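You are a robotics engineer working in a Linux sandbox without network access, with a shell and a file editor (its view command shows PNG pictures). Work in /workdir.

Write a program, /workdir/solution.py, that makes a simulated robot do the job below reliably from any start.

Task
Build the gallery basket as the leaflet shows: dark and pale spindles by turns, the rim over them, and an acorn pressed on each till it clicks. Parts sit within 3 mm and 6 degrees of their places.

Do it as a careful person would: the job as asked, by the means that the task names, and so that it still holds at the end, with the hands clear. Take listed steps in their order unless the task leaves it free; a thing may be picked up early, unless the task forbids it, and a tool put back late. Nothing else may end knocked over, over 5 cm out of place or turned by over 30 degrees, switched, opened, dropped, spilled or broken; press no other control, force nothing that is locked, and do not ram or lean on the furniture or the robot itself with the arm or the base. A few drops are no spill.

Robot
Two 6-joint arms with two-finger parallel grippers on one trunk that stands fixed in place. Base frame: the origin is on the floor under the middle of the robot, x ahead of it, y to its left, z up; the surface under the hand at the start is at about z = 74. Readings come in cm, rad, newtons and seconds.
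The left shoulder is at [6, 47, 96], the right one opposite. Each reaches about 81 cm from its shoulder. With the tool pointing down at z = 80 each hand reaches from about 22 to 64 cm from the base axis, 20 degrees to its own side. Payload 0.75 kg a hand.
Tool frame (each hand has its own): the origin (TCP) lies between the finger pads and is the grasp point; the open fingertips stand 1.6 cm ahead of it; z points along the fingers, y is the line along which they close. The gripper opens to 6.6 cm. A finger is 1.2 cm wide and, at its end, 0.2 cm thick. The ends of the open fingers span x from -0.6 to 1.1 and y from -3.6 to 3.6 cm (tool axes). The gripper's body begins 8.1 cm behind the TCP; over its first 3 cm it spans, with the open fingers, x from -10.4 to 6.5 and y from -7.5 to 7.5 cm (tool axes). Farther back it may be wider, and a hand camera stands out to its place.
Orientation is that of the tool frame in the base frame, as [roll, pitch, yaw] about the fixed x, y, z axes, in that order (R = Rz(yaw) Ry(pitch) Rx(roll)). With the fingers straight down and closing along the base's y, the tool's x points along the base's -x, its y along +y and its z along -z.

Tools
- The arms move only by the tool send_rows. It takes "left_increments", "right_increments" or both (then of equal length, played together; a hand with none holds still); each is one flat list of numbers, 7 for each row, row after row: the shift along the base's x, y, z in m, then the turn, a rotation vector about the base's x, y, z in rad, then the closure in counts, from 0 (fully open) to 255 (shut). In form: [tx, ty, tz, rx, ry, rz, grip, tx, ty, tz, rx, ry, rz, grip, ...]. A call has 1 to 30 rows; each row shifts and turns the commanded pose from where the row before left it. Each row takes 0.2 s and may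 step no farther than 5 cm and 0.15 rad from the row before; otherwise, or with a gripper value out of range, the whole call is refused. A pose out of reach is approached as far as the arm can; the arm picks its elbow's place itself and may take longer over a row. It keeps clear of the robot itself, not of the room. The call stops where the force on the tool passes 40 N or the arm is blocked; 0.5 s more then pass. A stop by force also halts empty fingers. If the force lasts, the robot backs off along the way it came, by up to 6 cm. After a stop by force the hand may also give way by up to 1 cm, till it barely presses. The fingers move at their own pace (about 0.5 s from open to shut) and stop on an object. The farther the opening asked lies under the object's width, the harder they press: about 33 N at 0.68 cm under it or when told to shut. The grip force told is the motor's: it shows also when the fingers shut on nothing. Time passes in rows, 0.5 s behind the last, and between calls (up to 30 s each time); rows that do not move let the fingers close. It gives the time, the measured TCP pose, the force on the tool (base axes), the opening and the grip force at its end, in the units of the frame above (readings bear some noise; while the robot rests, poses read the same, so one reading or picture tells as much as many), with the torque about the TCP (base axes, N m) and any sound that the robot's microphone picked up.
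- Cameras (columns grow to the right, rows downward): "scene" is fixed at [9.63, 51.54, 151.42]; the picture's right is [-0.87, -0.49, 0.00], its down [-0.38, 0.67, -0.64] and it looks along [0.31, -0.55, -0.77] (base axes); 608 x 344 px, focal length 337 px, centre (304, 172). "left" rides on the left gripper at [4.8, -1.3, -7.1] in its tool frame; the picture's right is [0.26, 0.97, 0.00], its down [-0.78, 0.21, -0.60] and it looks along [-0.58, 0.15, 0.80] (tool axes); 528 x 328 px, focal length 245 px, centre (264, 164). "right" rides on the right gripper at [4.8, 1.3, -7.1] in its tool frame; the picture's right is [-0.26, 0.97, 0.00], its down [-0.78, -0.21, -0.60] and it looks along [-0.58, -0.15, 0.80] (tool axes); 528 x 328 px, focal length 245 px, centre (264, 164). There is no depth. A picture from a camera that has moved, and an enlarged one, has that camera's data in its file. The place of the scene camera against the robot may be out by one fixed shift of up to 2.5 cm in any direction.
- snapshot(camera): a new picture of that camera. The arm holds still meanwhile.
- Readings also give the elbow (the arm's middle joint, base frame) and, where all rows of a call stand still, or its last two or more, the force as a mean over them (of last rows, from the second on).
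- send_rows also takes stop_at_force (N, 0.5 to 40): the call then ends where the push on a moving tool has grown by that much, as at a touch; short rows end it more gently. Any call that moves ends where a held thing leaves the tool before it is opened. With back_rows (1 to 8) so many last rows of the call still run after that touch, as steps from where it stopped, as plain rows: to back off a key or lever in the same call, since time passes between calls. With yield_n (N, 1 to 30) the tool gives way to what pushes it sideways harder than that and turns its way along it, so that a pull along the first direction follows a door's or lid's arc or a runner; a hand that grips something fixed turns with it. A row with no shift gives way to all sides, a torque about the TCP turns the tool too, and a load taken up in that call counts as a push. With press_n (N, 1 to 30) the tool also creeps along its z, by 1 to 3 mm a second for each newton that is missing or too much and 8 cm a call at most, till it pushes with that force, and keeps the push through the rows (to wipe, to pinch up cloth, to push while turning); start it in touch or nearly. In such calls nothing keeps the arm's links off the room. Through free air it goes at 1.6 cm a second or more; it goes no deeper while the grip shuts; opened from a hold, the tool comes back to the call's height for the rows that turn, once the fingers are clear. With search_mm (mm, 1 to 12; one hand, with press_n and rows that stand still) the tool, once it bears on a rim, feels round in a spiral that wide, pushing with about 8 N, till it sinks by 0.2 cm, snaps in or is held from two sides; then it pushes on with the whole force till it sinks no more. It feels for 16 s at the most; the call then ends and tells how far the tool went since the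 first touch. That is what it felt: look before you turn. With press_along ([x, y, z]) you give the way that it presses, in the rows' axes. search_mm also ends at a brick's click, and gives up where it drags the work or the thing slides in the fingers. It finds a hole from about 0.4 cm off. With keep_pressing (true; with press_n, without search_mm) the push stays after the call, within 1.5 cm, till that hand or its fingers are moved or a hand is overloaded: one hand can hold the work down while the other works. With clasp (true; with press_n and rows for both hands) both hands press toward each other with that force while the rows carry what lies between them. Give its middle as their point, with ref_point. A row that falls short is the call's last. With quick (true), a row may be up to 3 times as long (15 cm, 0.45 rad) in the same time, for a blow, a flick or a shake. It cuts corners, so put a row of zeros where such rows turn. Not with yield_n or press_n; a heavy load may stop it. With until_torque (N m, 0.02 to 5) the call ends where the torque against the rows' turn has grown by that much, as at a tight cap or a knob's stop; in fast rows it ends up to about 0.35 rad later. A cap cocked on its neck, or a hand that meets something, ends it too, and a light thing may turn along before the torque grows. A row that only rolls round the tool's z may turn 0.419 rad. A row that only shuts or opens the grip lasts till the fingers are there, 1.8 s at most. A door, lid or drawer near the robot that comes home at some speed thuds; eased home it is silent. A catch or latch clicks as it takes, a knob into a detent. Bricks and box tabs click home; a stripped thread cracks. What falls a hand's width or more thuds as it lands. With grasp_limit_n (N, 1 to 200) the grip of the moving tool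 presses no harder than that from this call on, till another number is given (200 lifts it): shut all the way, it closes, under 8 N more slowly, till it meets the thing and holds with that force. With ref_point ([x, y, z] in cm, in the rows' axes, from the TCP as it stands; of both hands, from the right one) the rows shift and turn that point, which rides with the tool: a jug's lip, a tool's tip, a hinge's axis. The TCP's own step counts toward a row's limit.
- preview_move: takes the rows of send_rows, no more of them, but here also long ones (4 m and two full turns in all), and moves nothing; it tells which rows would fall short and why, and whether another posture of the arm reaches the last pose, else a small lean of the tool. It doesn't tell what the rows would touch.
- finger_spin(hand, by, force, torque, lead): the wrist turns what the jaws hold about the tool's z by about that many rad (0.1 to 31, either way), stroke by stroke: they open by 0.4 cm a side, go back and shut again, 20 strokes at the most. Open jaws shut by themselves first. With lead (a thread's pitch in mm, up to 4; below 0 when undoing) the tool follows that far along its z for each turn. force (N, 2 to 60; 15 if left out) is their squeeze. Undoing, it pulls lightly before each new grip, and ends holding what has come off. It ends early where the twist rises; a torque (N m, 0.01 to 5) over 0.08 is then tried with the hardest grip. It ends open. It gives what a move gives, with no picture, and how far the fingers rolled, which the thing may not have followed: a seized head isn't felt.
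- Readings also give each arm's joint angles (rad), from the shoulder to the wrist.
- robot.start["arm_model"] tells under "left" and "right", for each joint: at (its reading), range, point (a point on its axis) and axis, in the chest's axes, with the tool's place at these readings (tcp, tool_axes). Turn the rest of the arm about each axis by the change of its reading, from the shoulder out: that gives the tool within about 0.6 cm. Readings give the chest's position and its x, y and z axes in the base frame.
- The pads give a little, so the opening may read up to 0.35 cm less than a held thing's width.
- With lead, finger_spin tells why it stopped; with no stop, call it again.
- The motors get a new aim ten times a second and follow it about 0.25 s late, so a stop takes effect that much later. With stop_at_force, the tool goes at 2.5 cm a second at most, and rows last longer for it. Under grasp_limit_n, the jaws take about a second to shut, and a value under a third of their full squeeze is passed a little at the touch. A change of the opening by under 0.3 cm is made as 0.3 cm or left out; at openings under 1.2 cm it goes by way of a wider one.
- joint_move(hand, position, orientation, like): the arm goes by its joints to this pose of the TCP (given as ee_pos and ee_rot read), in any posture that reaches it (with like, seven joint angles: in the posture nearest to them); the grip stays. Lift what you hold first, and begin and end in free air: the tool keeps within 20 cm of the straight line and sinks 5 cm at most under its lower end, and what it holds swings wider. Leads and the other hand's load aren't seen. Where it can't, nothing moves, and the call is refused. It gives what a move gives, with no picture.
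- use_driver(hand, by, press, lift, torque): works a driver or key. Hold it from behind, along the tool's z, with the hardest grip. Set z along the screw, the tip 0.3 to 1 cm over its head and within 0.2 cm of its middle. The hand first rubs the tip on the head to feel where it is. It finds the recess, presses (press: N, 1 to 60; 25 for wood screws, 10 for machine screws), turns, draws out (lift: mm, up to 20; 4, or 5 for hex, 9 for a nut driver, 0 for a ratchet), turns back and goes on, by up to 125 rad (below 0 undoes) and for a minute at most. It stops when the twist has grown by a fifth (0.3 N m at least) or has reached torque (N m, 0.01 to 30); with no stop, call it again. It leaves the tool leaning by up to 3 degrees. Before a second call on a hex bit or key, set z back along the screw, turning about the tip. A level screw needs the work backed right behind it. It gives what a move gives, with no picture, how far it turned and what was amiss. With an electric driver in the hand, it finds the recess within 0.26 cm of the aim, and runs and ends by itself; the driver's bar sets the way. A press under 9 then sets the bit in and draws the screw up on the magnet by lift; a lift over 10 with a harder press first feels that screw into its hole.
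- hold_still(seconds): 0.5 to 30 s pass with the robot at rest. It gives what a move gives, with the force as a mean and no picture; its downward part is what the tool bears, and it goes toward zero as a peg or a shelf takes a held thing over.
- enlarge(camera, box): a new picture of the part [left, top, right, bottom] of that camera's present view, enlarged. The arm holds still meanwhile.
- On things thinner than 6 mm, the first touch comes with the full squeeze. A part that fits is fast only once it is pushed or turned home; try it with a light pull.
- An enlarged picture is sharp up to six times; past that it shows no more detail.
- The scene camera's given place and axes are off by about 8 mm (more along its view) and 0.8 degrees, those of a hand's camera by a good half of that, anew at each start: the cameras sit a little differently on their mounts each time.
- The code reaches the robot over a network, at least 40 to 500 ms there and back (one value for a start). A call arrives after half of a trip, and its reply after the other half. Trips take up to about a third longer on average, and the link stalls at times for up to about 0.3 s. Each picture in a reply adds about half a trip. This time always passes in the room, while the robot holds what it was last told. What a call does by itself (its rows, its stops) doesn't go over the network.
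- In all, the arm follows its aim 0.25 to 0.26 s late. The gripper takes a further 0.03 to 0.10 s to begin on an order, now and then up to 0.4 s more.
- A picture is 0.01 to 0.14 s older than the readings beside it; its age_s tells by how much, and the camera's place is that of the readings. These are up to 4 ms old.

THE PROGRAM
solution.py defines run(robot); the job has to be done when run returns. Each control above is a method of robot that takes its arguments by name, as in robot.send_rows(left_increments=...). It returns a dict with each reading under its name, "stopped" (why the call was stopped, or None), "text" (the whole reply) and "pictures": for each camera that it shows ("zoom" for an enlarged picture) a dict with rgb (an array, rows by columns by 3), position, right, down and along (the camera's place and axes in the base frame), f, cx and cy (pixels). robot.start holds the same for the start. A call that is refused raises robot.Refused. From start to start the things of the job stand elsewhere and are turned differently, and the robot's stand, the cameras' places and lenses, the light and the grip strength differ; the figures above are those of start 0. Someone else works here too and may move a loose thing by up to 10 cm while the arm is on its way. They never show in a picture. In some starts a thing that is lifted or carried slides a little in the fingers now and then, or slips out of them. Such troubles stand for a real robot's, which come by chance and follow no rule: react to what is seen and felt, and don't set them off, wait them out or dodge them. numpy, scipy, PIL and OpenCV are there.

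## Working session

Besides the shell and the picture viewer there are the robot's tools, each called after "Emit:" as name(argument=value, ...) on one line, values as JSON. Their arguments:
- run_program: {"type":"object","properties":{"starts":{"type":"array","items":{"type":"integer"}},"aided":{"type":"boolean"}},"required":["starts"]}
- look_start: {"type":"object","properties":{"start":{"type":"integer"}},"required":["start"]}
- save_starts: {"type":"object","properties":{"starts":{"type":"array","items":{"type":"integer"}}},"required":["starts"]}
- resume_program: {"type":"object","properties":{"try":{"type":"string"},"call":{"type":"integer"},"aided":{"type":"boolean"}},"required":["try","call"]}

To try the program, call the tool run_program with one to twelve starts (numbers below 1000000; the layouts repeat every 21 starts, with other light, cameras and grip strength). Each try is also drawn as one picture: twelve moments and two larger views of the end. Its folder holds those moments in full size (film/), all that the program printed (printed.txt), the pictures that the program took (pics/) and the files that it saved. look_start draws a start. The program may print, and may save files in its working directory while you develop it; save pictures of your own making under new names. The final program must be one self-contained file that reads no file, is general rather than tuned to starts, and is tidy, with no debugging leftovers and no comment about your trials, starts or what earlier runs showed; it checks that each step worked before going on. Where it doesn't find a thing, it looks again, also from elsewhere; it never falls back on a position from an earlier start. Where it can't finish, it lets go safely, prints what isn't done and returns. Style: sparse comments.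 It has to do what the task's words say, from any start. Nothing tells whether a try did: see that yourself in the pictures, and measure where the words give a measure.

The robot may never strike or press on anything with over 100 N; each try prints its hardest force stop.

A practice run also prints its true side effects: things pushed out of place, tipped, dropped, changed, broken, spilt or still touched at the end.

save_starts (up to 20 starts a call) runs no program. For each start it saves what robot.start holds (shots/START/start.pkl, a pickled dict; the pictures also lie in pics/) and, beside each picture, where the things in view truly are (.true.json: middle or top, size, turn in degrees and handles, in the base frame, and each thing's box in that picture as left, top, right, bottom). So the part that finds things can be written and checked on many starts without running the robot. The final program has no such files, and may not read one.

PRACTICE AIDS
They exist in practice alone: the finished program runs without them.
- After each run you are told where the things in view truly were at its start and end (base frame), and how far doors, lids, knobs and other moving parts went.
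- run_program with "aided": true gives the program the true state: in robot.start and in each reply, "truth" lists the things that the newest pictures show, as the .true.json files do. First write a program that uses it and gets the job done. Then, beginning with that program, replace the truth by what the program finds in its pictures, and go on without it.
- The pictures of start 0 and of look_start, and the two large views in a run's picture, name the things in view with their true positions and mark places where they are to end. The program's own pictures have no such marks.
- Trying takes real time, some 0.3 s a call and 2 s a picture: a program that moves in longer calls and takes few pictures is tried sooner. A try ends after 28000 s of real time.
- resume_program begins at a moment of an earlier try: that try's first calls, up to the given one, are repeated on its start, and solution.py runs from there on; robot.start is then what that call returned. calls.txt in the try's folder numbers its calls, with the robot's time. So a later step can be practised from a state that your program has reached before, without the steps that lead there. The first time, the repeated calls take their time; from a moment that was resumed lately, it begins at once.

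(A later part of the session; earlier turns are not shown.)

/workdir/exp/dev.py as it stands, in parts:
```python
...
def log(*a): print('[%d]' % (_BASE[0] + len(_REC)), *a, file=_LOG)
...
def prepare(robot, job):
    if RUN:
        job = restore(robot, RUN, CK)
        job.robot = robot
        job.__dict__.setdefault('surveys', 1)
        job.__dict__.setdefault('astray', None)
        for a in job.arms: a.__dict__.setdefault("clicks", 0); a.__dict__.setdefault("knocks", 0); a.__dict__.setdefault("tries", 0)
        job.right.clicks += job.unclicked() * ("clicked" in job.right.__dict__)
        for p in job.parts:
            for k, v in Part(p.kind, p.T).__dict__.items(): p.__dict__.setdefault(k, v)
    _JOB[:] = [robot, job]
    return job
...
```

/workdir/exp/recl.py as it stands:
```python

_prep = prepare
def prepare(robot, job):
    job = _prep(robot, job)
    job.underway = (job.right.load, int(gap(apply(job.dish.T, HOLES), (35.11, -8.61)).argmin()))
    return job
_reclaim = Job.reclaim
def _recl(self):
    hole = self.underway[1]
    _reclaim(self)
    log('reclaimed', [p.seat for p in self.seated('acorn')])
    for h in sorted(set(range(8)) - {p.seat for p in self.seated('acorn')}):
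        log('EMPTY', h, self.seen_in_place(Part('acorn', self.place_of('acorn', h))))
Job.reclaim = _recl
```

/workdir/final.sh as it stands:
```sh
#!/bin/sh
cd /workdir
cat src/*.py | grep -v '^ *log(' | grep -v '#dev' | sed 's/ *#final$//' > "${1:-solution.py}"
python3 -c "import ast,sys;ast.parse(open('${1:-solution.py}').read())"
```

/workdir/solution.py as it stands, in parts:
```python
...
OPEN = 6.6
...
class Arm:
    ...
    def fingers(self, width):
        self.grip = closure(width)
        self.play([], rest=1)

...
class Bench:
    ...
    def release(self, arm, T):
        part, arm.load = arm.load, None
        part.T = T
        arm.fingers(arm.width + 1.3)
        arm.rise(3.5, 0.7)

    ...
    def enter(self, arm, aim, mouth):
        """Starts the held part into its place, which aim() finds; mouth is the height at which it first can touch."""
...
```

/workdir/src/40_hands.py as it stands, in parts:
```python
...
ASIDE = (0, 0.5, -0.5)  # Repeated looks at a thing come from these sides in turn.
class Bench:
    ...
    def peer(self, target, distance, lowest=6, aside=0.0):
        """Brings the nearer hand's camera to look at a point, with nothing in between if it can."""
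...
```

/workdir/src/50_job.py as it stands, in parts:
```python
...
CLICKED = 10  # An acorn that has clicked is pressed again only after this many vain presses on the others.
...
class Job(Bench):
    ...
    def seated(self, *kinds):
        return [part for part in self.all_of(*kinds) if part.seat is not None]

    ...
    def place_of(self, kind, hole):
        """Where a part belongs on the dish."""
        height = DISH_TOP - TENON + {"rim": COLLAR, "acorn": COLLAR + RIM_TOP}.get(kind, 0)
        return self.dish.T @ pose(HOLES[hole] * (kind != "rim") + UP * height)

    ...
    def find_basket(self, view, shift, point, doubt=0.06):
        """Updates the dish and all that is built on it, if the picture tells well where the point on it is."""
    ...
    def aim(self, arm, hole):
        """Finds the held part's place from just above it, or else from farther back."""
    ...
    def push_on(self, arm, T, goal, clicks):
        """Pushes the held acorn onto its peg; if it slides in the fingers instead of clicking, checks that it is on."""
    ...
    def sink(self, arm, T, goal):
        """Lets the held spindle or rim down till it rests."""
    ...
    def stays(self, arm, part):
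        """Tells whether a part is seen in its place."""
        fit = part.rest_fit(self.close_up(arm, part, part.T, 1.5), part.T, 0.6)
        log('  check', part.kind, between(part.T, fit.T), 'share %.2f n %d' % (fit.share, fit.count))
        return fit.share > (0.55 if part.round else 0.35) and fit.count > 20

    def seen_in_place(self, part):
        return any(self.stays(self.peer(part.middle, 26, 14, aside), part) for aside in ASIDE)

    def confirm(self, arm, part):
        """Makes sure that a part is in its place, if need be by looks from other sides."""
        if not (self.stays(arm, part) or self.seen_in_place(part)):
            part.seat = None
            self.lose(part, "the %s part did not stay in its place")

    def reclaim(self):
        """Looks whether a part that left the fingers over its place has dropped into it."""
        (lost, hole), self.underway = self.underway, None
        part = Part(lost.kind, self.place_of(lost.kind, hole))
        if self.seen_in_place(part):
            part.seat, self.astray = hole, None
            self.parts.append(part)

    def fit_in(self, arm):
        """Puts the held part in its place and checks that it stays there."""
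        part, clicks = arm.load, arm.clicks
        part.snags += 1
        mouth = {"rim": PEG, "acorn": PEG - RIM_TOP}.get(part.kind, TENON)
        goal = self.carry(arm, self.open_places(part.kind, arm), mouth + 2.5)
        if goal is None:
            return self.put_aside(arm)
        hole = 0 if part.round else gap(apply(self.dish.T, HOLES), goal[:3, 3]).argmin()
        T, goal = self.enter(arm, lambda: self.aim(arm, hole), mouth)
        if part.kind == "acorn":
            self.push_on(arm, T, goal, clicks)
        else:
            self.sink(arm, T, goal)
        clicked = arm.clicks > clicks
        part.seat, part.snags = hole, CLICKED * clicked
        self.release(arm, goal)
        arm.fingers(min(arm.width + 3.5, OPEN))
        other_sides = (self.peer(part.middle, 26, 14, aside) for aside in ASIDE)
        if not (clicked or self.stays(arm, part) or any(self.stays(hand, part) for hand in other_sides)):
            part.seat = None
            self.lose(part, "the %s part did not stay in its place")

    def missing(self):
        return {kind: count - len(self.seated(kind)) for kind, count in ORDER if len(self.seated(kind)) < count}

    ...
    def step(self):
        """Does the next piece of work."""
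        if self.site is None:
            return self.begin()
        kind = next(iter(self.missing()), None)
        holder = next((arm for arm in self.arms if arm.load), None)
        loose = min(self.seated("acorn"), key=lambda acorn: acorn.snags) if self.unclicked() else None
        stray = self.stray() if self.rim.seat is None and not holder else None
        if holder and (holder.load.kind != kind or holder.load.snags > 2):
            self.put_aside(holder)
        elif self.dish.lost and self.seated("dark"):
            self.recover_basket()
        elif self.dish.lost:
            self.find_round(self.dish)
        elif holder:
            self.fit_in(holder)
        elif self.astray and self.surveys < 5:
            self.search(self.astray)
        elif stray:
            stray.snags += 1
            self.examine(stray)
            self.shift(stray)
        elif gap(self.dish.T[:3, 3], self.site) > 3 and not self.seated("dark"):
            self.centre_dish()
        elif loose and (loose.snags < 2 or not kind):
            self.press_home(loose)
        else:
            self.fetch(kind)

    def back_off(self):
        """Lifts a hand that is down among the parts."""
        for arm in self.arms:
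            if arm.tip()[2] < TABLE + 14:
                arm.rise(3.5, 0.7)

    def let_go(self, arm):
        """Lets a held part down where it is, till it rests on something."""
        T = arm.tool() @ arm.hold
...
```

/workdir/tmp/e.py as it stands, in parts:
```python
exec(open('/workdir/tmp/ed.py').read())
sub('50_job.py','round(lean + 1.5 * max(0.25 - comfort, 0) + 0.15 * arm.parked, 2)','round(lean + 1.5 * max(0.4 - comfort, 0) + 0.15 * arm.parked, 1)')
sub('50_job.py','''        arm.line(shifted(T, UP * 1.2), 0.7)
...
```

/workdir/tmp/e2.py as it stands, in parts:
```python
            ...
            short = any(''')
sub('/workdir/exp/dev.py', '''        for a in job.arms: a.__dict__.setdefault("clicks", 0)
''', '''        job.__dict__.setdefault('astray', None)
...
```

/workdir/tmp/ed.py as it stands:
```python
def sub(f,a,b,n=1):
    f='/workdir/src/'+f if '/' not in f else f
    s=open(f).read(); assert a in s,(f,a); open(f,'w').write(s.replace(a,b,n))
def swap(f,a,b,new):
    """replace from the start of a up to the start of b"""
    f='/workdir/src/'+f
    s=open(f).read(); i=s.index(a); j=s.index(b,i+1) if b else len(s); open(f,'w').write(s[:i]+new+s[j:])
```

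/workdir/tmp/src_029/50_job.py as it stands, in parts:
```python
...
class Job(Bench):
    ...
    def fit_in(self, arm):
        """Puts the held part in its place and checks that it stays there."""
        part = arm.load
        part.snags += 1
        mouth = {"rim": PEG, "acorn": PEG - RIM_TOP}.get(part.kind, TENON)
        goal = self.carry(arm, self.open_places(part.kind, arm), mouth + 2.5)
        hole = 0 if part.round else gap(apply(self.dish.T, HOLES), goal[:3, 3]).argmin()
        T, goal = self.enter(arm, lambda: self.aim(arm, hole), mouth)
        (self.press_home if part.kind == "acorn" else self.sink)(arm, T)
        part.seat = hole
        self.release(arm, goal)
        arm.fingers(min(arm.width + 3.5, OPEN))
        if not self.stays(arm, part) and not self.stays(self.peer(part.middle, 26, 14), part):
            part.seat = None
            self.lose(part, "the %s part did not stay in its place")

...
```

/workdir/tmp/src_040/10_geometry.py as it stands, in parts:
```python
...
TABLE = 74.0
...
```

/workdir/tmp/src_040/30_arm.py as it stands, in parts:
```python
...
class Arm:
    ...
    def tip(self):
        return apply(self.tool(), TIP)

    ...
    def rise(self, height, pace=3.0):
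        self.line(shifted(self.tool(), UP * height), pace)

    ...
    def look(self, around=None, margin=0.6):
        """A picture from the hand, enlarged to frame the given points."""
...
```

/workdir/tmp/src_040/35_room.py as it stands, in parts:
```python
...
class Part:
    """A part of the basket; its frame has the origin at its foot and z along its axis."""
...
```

Emit:
resume_program(try="040_start144", call=756)

```text
start 144: the program ran to its end; ended at 1097 s after 77 calls; force stops 0; side effects: basket rim is still touched; picture: runs/041_start144/film.png
truly, at the start (base frame, cm): basket dish middle [43.5, -3.6, 74.9], turned -88.0 degrees; walnut spindle middle [63.1, -19.3, 79.6], turned 73.0 degrees; maple spindle middle [55.1, 26.4, 79.6], turned 74.0 degrees; walnut spindle middle [61.6, -24.1, 79.6], turned 73.0 degrees; maple spindle middle [53.7, 21.6, 79.6], turned 74.0 degrees; walnut spindle middle [60.1, -28.8, 79.6], turned 73.0 degrees; maple spindle middle [52.3, 16.8, 79.6], turned 74.0 degrees; walnut spindle middle [58.6, -33.6, 79.6], turned 73.0 degrees; maple spindle middle [50.9, 12.0, 79.6], turned 74.0 degrees; basket rim middle [34.7, 23.2, 74.6], turned 88.0 degrees; acorn finial middle [32.9, -24.7, 74.9], turned 18.0 degrees; acorn finial middle [50.2, -18.8, 74.9], turned 101.0 degrees; acorn finial middle [32.0, -18.3, 74.9], turned -16.0 degrees; acorn finial middle [41.0, -24.8, 74.9], turned 39.0 degrees; acorn finial middle [29.6, 4.8, 74.9], turned 60.0 degrees; acorn finial middle [26.7, -43.0, 74.9], turned 85.0 degrees
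truly, at the end (base frame, cm): basket dish middle [35.4, -3.0, 74.9], turned -87.0 degrees; walnut spindle middle [51.5, 5.0, 74.8], turned -156.0 degrees; maple spindle middle [40.4, -5.6, 76.3], turned -146.0 degrees; maple spindle middle [27.6, -3.5, 79.4], turned 39.0 degrees; walnut spindle middle [41.2, -8.2, 79.4], turned 96.0 degrees; maple spindle middle [43.3, -3.4, 79.9], turned 48.0 degrees; walnut spindle middle [23.4, -50.7, 108.8], turned -142.0 degrees; maple spindle middle [26.6, -46.5, 105.6], turned 60.0 degrees; basket rim middle [28.7, -46.7, 114.1], turned 108.0 degrees; acorn finial middle [27.5, -53.4, 109.7], turned -123.0 degrees; acorn finial middle [42.1, -23.9, 75.2], turned -58.0 degrees; acorn finial middle [44.1, -33.9, 75.2], turned -39.0 degrees; acorn finial middle [30.8, -49.6, 106.8], turned 37.0 degrees; acorn finial middle [34.0, -36.0, 75.2], turned 0.0 degrees; acorn finial middle [46.3, -43.9, 75.2], turned -9.0 degrees; acorn finial middle [30.2, -26.0, 74.9], turned 42.0 degrees
Not done: 6 acorn part(s) not in place
seated [4, 4, 1, 2] unclicked 0 setbacks 3
```

```bash
cd /workdir && cat tmp/ed.py; cat runs/041_start144/log.txt | cut -c1-200 | head -90; ls runs/041_start144/film
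```

```text
def sub(f,a,b,n=1):
    f='/workdir/src/'+f if '/' not in f else f
    s=open(f).read(); assert a in s,(f,a); open(f,'w').write(s.replace(a,b,n))
def swap(f,a,b,new):
    """replace from the start of a up to the start of b"""
    f='/workdir/src/'+f
    s=open(f).read(); i=s.index(a); j=s.index(b,i+1) if b else len(s); open(f,'w').write(s[:i]+new+s[j:])
[756] SETBACK the acorn part slipped out of the fingers
[757] checkpoint 757 t=1006
[789] search acorn [[50.0, -27.6, 74.0, 0.0, 0.0, 1.0], [44.0, -34.0, 74.0, 0.0, 0.0, 1.0], [33.6, -36.0, 74.0, 0.0, 0.0, 1.0], [46.0, -44.0, 74.0, 0.0, 0.0, 1.0], [30.0, -26.0, 74.0, 0.0, 0.0, 1.0]] 
[789] SETBACK no more acorn parts are to be seen
[789] checkpoint 789 t=1046
[791]   examine [0.92 0.21 0.17 0.22 0.19 0.17 0.18 0.23 0.23 0.23 0.17 0.17 0.22]
[791]   refit acorn [-0. -0.  0. -0.  0. -0.] share 0.94 n 121 droop 0.00
[791] plan acorn [ 50.03 -27.83  74.26] [0.01 0.   1.  ] cost 0.24 ('right', array([-0.1 , -0.04, -0.99]), array([34.99, -8.62, 83.29]))
[793]     settle [-0.25 -0.24 -0.26] [0.01 0.   0.  ]
[794]   refit acorn [ 0.   -0.02 -0.01  0.   -0.02  0.  ] share 0.92 n 123 droop 0.00
[795]     settle [-0.43 -0.16  0.13] [ 0.01 -0.01  0.  ]
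[796]     settle [-0.53 -0.22 -0.22] [ 0.01 -0.02  0.  ]
[797]     settle [-0.14 -0.07 -0.21] [ 0.01 -0.01  0.  ]
[798]   refit acorn [ 0.02 -0.02 -0.01  0.   -0.    0.  ] share 0.93 n 120 droop 0.00
[800]     settle [0.14 0.09 0.34] [-0.  0. -0.]
[801]     settle [0.13 0.05 0.09] [-0. -0.  0.]
[801]     settle [0.15 0.06 0.56] [-0. -0.  0.]
[802]     settle [-0.13 -0.09 -0.22] [-0.  0.  0.]
[803]     settle [-0.15 -0.1  -0.27] [-0. -0.  0.]
[804]     settle [-0.33 -0.15 -0.24] [ 0.   -0.01  0.  ]
[805]     settle [-0.06 -0.04  0.05] [ 0.   -0.01  0.  ]
[805]   at grip [-0.05 -0.04  0.08 -0.    0.01 -0.  ]
[806]   gripped 1.67
[807] checkpoint 807 t=1066
[811]   basket [ 0.28  0.52 -0.04 -0.01  0.    0.06] share 0.75 n 129 doubt 0.025
[812]   in hand [ 0.12  0.05 -0.   -0.04  0.02  0.  ] shares [0.66 0.55 0.65 0.55 0.67 0.45 0.55 0.52 0.54] 68
[813]     settle [-0.03  0.04  0.96] [-0.01  0.   -0.  ]
[814]     settle [0.19 0.35 0.88] [-0.02  0.01 -0.  ]
[815] SOUND heard snap
[815]     settle [0.04 0.1  0.26] [-0.02  0.01 -0.  ]
[816]     settle [0.04 0.07 0.19] [-0.01  0.01 -0.  ]
[816]   hover [-0.01  0.02  0.59]
[817]    lower [0.03 0.01 0.84] lag 0.00 F [ 2.5  4.  17.9]
[818]    lower [0.03 0.   0.48] lag 0.00 F [ 2.7  3.5 17.9]
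[819]    lower [-0.01  0.04  0.18] lag 0.00 F [ 2.2  4.1 17.3]
[820] SETBACK the right hand bears on something
[821] checkpoint 821 t=1081
[825] SOUND heard pop
[825]     settle [-0.91 -0.71 -1.54] [ 0.03 -0.03  0.01]
[826]     settle [-0.88 -0.62 -1.54] [ 0.02 -0.03  0.  ]
[827]     settle [-0.37 -0.21 -0.87] [ 0.01 -0.01  0.  ]
[828]    lower [-0.05  0.05  0.25] lag 0.24 F [-7.3 -5.4  3. ]
[829]    lower [0.   0.07 0.07] lag 0.22 F [-6.2 -3.7  2.8]
00_0s.png
01_36s.png
02_79s.png
03_120s.png
04_171s.png
05_254s.png
06_388s.png
07_533s.png
08_697s.png
09_820s.png
10_958s.png
11_1097s.png
```

View /workdir/runs/041_start144/film.png

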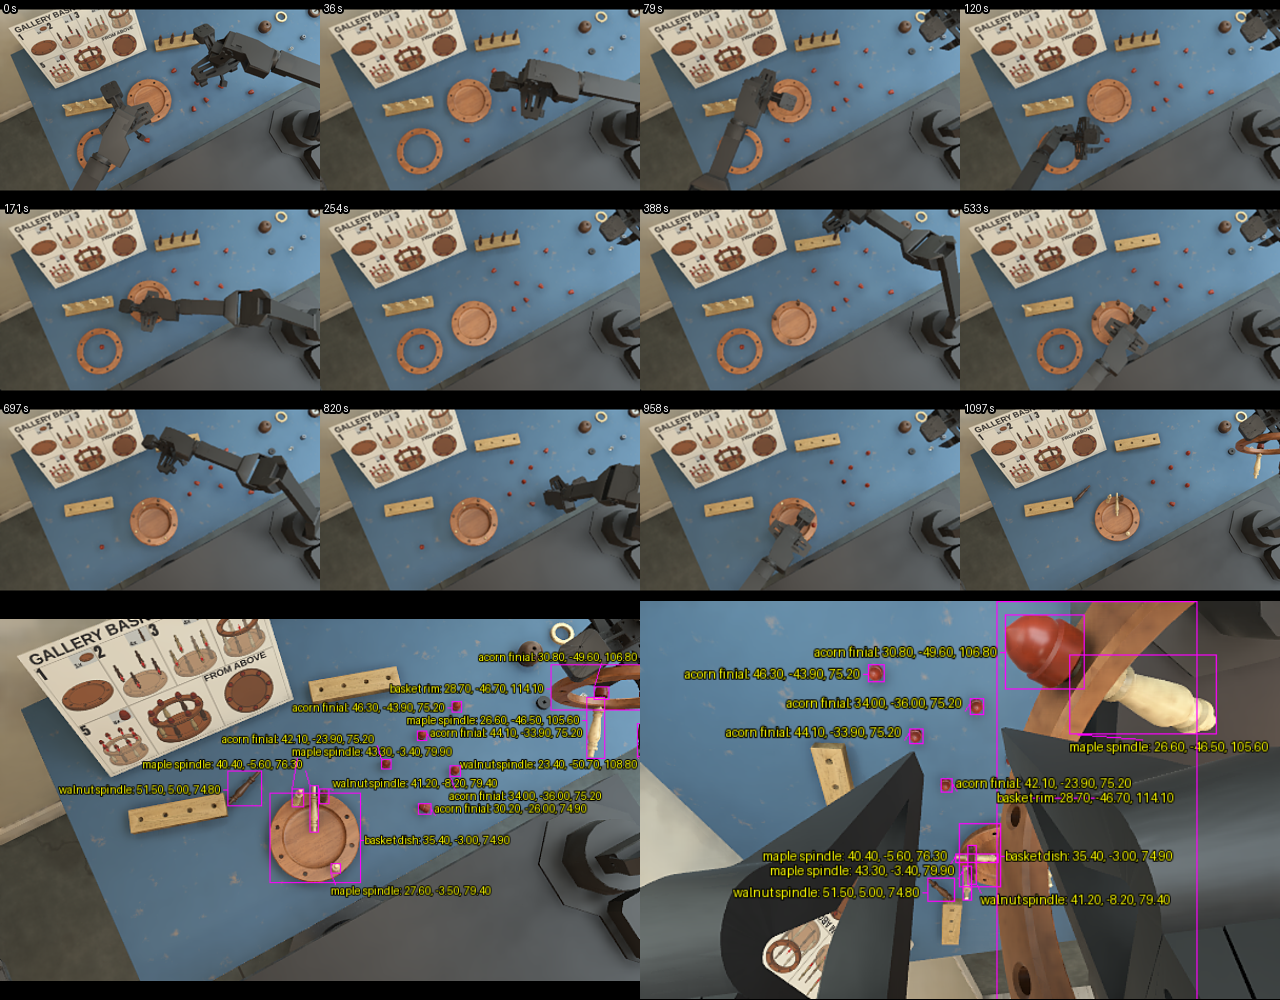

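```bash
cd /workdir && python3 - <<'EOF'
exec(open('/workdir/tmp/ed.py').read())
swap('50_job.py', "        T, goal = self.enter(arm, lambda", "    def missing(self):", """        self.underway = part, hole
        try:
            T, goal = self.enter(arm, lambda: self.aim(arm, hole), mouth)
            if part.kind == "acorn":
                self.push_on(arm, T, goal, clicks)
            else:
                self.sink(arm, T, goal)
        except Trouble:
            # An acorn that has clicked must be let go in any case, or the hand would lift the basket by it.
            if arm.clicks <= clicks or not arm.load:
                raise
        clicked = arm.clicks > clicks
        part.seat, part.snags, self.underway = hole, CLICKED * clicked, None
        self.release(arm, self.place_of(part.kind, hole))
        arm.fingers(min(arm.width + 3.5, OPEN))
        if not clicked:
            self.confirm(arm, part)

""")
sub('src/50_job.py', """        elif self.astray and self.surveys < 5:
""", """        elif self.underway and self.underway[0] not in self.parts:
            self.reclaim()
        elif self.astray and self.surveys < 5:
""")
sub('exp/dev.py', "        job.__dict__.setdefault('astray', None)\n", "        job.__dict__.setdefault('astray', None); job.__dict__.setdefault('underway', None); job.__dict__.setdefault('leads', [])\n")
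EOF
diff tmp/src_040/50_job.py src/50_job.py | grep -c . ; ./res.sh 040_start144 756 4 exp/recl.py; grep -c reclaim solution.py
```

```text
68
6
```

Emit:
resume_program(try="040_start144", call=756)

```text
start 144: the program ran to its end; ended at 1141 s after 106 calls; force stops 0; side effects: none; picture: runs/042_start144/film.png
truly, at the start (base frame, cm): basket dish middle [43.5, -3.6, 74.9], turned -88.0 degrees; walnut spindle middle [63.1, -19.3, 79.6], turned 73.0 degrees; maple spindle middle [55.1, 26.4, 79.6], turned 74.0 degrees; walnut spindle middle [61.6, -24.1, 79.6], turned 73.0 degrees; maple spindle middle [53.7, 21.6, 79.6], turned 74.0 degrees; walnut spindle middle [60.1, -28.8, 79.6], turned 73.0 degrees; maple spindle middle [52.3, 16.8, 79.6], turned 74.0 degrees; walnut spindle middle [58.6, -33.6, 79.6], turned 73.0 degrees; maple spindle middle [50.9, 12.0, 79.6], turned 74.0 degrees; basket rim middle [34.7, 23.2, 74.6], turned 88.0 degrees; acorn finial middle [32.9, -24.7, 74.9], turned 18.0 degrees; acorn finial middle [50.2, -18.8, 74.9], turned 101.0 degrees; acorn finial middle [32.0, -18.3, 74.9], turned -16.0 degrees; acorn finial middle [41.0, -24.8, 74.9], turned 39.0 degrees; acorn finial middle [29.6, 4.8, 74.9], turned 60.0 degrees; acorn finial middle [26.7, -43.0, 74.9], turned 85.0 degrees
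truly, at the end (base frame, cm): basket dish middle [34.6, -0.3, 74.9], turned -82.0 degrees; walnut spindle middle [39.3, 5.9, 79.4], turned 112.0 degrees; maple spindle middle [33.6, 7.4, 79.4], turned 39.0 degrees; walnut spindle middle [28.4, 4.4, 79.5], turned 122.0 degrees; maple spindle middle [26.9, -1.3, 79.4], turned 41.0 degrees; walnut spindle middle [40.8, -5.1, 79.4], turned 104.0 degrees; maple spindle middle [42.3, 0.7, 79.4], turned 59.0 degrees; walnut spindle middle [29.9, -6.5, 79.4], turned 133.0 degrees; maple spindle middle [35.6, -8.0, 79.5], turned 50.0 degrees; basket rim middle [34.6, -0.3, 82.6], turned 98.0 degrees; acorn finial middle [29.9, -6.5, 84.4], turned -166.0 degrees; acorn finial middle [42.3, -23.8, 75.2], turned -58.0 degrees; acorn finial middle [44.1, -33.9, 75.2], turned -39.0 degrees; acorn finial middle [35.7, -8.0, 84.5], turned -43.0 degrees; acorn finial middle [28.4, 4.4, 84.4], turned 28.0 degrees; acorn finial middle [34.0, -36.0, 75.2], turned 0.0 degrees
Not done: 6 acorn part(s) not in place
seated [4, 4, 1, 2] unclicked 0 setbacks 2
```

```bash
cd /workdir; grep -v -e settle -e '   lower' runs/042_start144/log.txt | cut -c1-200 | head -70
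```

```text
[756] SETBACK the acorn part slipped out of the fingers
[757] checkpoint 757 t=1006
[760]   check acorn [ 0.11  0.01  0.   -0.    0.    0.  ] share 0.13 n 17
[762]   check acorn [ 0.33 -0.34  0.    0.01  0.   -0.  ] share 0.16 n 19
[764]   check acorn [ 0.    0.31 -0.   -0.    0.    0.  ] share 0.09 n 12
[764] reclaimed [np.int64(3), np.int64(5)]
[766]   check acorn [ 0.01 -0.3  -0.   -0.   -0.   -0.  ] share 0.09 n 12
[768]   check acorn [ 0.28 -0.34 -0.   -0.    0.   -0.  ] share 0.11 n 14
[770]   check acorn [-0.25  0.24 -0.   -0.   -0.    0.  ] share 0.08 n 11
[770] EMPTY 0 False
[774]   check acorn [ 0.06 -0.48  0.   -0.   -0.    0.  ] share 0.00 n 0
[776]   check acorn [ 0.51  0.41  0.01 -0.    0.   -0.  ] share 0.15 n 19
[778]   check acorn [ 0.46 -0.46  0.    0.   -0.    0.  ] share 0.05 n 7
[778] EMPTY 1 False
[780]   check acorn [0. 0. 0. 0. 0. 0.] share 0.00 n 0
[782]   check acorn [0. 0. 0. 0. 0. 0.] share 0.00 n 0
[784]   check acorn [0. 0. 0. 0. 0. 0.] share 0.00 n 0
[784] EMPTY 2 False
[787]   check acorn [-0.21  0.52  0.    0.    0.   -0.  ] share 0.05 n 7
[789]   check acorn [-0.13  0.2   0.   -0.   -0.   -0.  ] share 0.08 n 11
[791]   check acorn [-0.24  0.02 -0.    0.    0.    0.  ] share 0.06 n 8
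[791] EMPTY 4 False
[793]   check acorn [ 0.2  -0.05 -0.01 -0.   -0.    0.  ] share 0.18 n 23
[795]   check acorn [ 0.42  0.14  0.01 -0.    0.   -0.  ] share 0.09 n 12
[797]   check acorn [-0.01  0.31 -0.   -0.    0.    0.  ] share 0.08 n 11
[797] EMPTY 6 False
[799]   check acorn [-0.03 -0.11 -0.   -0.   -0.   -0.  ] share 0.08 n 10
[801]   check acorn [ 0.08 -0.15 -0.   -0.   -0.   -0.  ] share 0.13 n 16
[803]   check acorn [-0.18  0.16 -0.    0.    0.   -0.  ] share 0.08 n 10
[803] EMPTY 7 False
[803] checkpoint 803 t=1068
[833] search acorn [[50.0, -27.6, 74.0, 0.0, 0.0, 1.0], [44.0, -34.0, 74.0, 0.0, 0.0, 1.0], [34.0, -36.0, 74.0, 0.0, 0.0, 1.0], [46.0, -44.0, 74.0, 0.0, 0.0, 1.0], [30.0, -26.0, 74.0, 0.0, 0.0, 1.0]] 
[833] SETBACK no more acorn parts are to be seen
[833] checkpoint 833 t=1106
[835]   examine [0.9  0.2  0.18 0.2  0.17 0.15 0.19 0.22 0.22 0.22 0.15 0.19 0.19]
[835]   refit acorn [-0.  0.  0.  0.  0. -0.] share 0.91 n 117 droop 0.00
[835] plan acorn [ 50.02 -27.83  74.26] [ 0.01 -0.    1.  ] cost 0.24 ('right', array([-0.11, -0.03, -0.99]), array([34.99, -8.62, 83.29]))
[838]   refit acorn [ 0.01 -0.02 -0.01 -0.   -0.02  0.  ] share 0.92 n 124 droop 0.00
[843]   refit acorn [ 0.   -0.01 -0.01  0.   -0.01  0.  ] share 0.91 n 118 droop 0.00
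[847]   at grip [-0.12 -0.03 -0.04 -0.    0.    0.  ]
[848]   gripped 1.66
[849] checkpoint 849 t=1125
```

```bash
cd /workdir && python3 - <<'EOF'
exec(open('/workdir/tmp/ed.py').read())
swap('50_job.py', "    def seen_in_place(self, part):", "    def confirm(", '''    def seen_in_place(self, part):
        """Looks for a part in its place from several sides; the basket may have been pushed a little."""
        for aside in ASIDE:
            arm = self.peer(part.middle, 26, 14, aside)
            self.find_basket(arm.look(), 1.5, part.middle, 0.1)
            part.T = self.place_of(part.kind, part.seat)
            if self.stays(arm, part):
                return True
        return False

''')
sub('src/50_job.py', '''        """Makes sure that a part is in its place, if need be by looks from other sides."""
''', '')
sub('src/50_job.py', """        if self.seen_in_place(part):
            part.seat, self.astray = hole, None
            self.parts.append(part)
""", """        part.seat = hole
        if self.seen_in_place(part):
            self.parts.append(part)
            self.astray = None
""")
sub('exp/recl.py', """    for h in sorted(set(range(8)) - {p.seat for p in self.seated('acorn')}):
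        log('EMPTY', h, self.seen_in_place(Part('acorn', self.place_of('acorn', h))))
""", "")
EOF
./res.sh 040_start144 756 3 exp/recl.py
```

```text
(no output)
```

Emit:
resume_program(try="040_start144", call=756)

```text
start 144: the program ran to its end; ended at 1031 s after 21 calls; force stops 0; side effects: none; picture: runs/043_start144/film.png
truly, at the start (base frame, cm): basket dish middle [43.5, -3.6, 74.9], turned -88.0 degrees; walnut spindle middle [63.1, -19.3, 79.6], turned 73.0 degrees; maple spindle middle [55.1, 26.4, 79.6], turned 74.0 degrees; walnut spindle middle [61.6, -24.1, 79.6], turned 73.0 degrees; maple spindle middle [53.7, 21.6, 79.6], turned 74.0 degrees; walnut spindle middle [60.1, -28.8, 79.6], turned 73.0 degrees; maple spindle middle [52.3, 16.8, 79.6], turned 74.0 degrees; walnut spindle middle [58.6, -33.6, 79.6], turned 73.0 degrees; maple spindle middle [50.9, 12.0, 79.6], turned 74.0 degrees; basket rim middle [34.7, 23.2, 74.6], turned 88.0 degrees; acorn finial middle [32.9, -24.7, 74.9], turned 18.0 degrees; acorn finial middle [50.2, -18.8, 74.9], turned 101.0 degrees; acorn finial middle [32.0, -18.3, 74.9], turned -16.0 degrees; acorn finial middle [41.0, -24.8, 74.9], turned 39.0 degrees; acorn finial middle [29.6, 4.8, 74.9], turned 60.0 degrees; acorn finial middle [26.7, -43.0, 74.9], turned 85.0 degrees
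truly, at the end (base frame, cm): basket dish middle [34.6, -0.3, 74.9], turned -82.0 degrees; walnut spindle middle [39.4, 5.8, 79.4], turned 111.0 degrees; maple spindle middle [33.6, 7.4, 79.4], turned 39.0 degrees; walnut spindle middle [28.4, 4.4, 79.4], turned 124.0 degrees; maple spindle middle [26.9, -1.4, 79.4], turned 41.0 degrees; walnut spindle middle [40.8, -5.1, 79.4], turned 104.0 degrees; maple spindle middle [42.3, 0.7, 79.4], turned 59.0 degrees; walnut spindle middle [29.8, -6.5, 79.4], turned 132.0 degrees; maple spindle middle [35.6, -8.1, 79.4], turned 50.0 degrees; basket rim middle [34.6, -0.3, 82.6], turned 97.0 degrees; acorn finial middle [29.8, -6.5, 84.4], turned -166.0 degrees; acorn finial middle [50.1, -27.8, 75.2], turned -67.0 degrees; acorn finial middle [44.1, -33.9, 75.2], turned -39.0 degrees; acorn finial middle [35.6, -8.1, 84.4], turned -49.0 degrees; acorn finial middle [28.4, 4.4, 84.4], turned 30.0 degrees; acorn finial middle [34.0, -36.0, 75.2], turned 0.0 degrees
Not done: 5 acorn part(s) not in place
seated [4, 4, 1, 3] unclicked 0 setbacks 2
```

```bash
cd /workdir; grep -v -e settle -e '   lower' runs/043_start144/log.txt | cut -c1-200 | head -70
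```

```text
[756] SETBACK the acorn part slipped out of the fingers
[757] checkpoint 757 t=1006
[760]   basket [0.25 0.62 0.   0.   0.   0.06] share 0.87 n 118 doubt 0.059
[761]   check acorn [ 0.05  0.01  0.01 -0.   -0.    0.  ] share 0.77 n 103
[761] reclaimed [np.int64(3), np.int64(5), 6]
[761] checkpoint 761 t=1008
[763]   basket [ 0.08 -0.1  -0.08 -0.01 -0.    0.  ] share 0.82 n 221 doubt 0.024
[773]   on top right [ 0.   -0.01 -1.  ] [-0.08  0.02 -0.1 ]
[774] STOP stopped in row 1 (right hand): the held thing left the tool; the commanded pose is now the measured one
[774] SETBACK the right arm did not get through: stopped in row 1 (right hand): the held thing left the tool; the commanded pose is now the measured one
[775] SOUND heard snap
[775] checkpoint 775 t=1026
```

```bash
cd /workdir && python3 - <<'EOF'
exec(open('/workdir/tmp/ed.py').read())
sub('src/50_job.py', """            if arm.tip()[2] < TABLE + 14:
                arm.rise(3.5, 0.7)
""", """            if arm.tip()[2] < TABLE + 14:
                if not arm.load and arm.opening < 2.3:
                    arm.fingers(2.6)
                arm.rise(3.5, 0.7)
""")
EOF
./final.sh tmp/chk.py && ./build.sh && cp -r src tmp/src_044
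```

```text
(no output)
```

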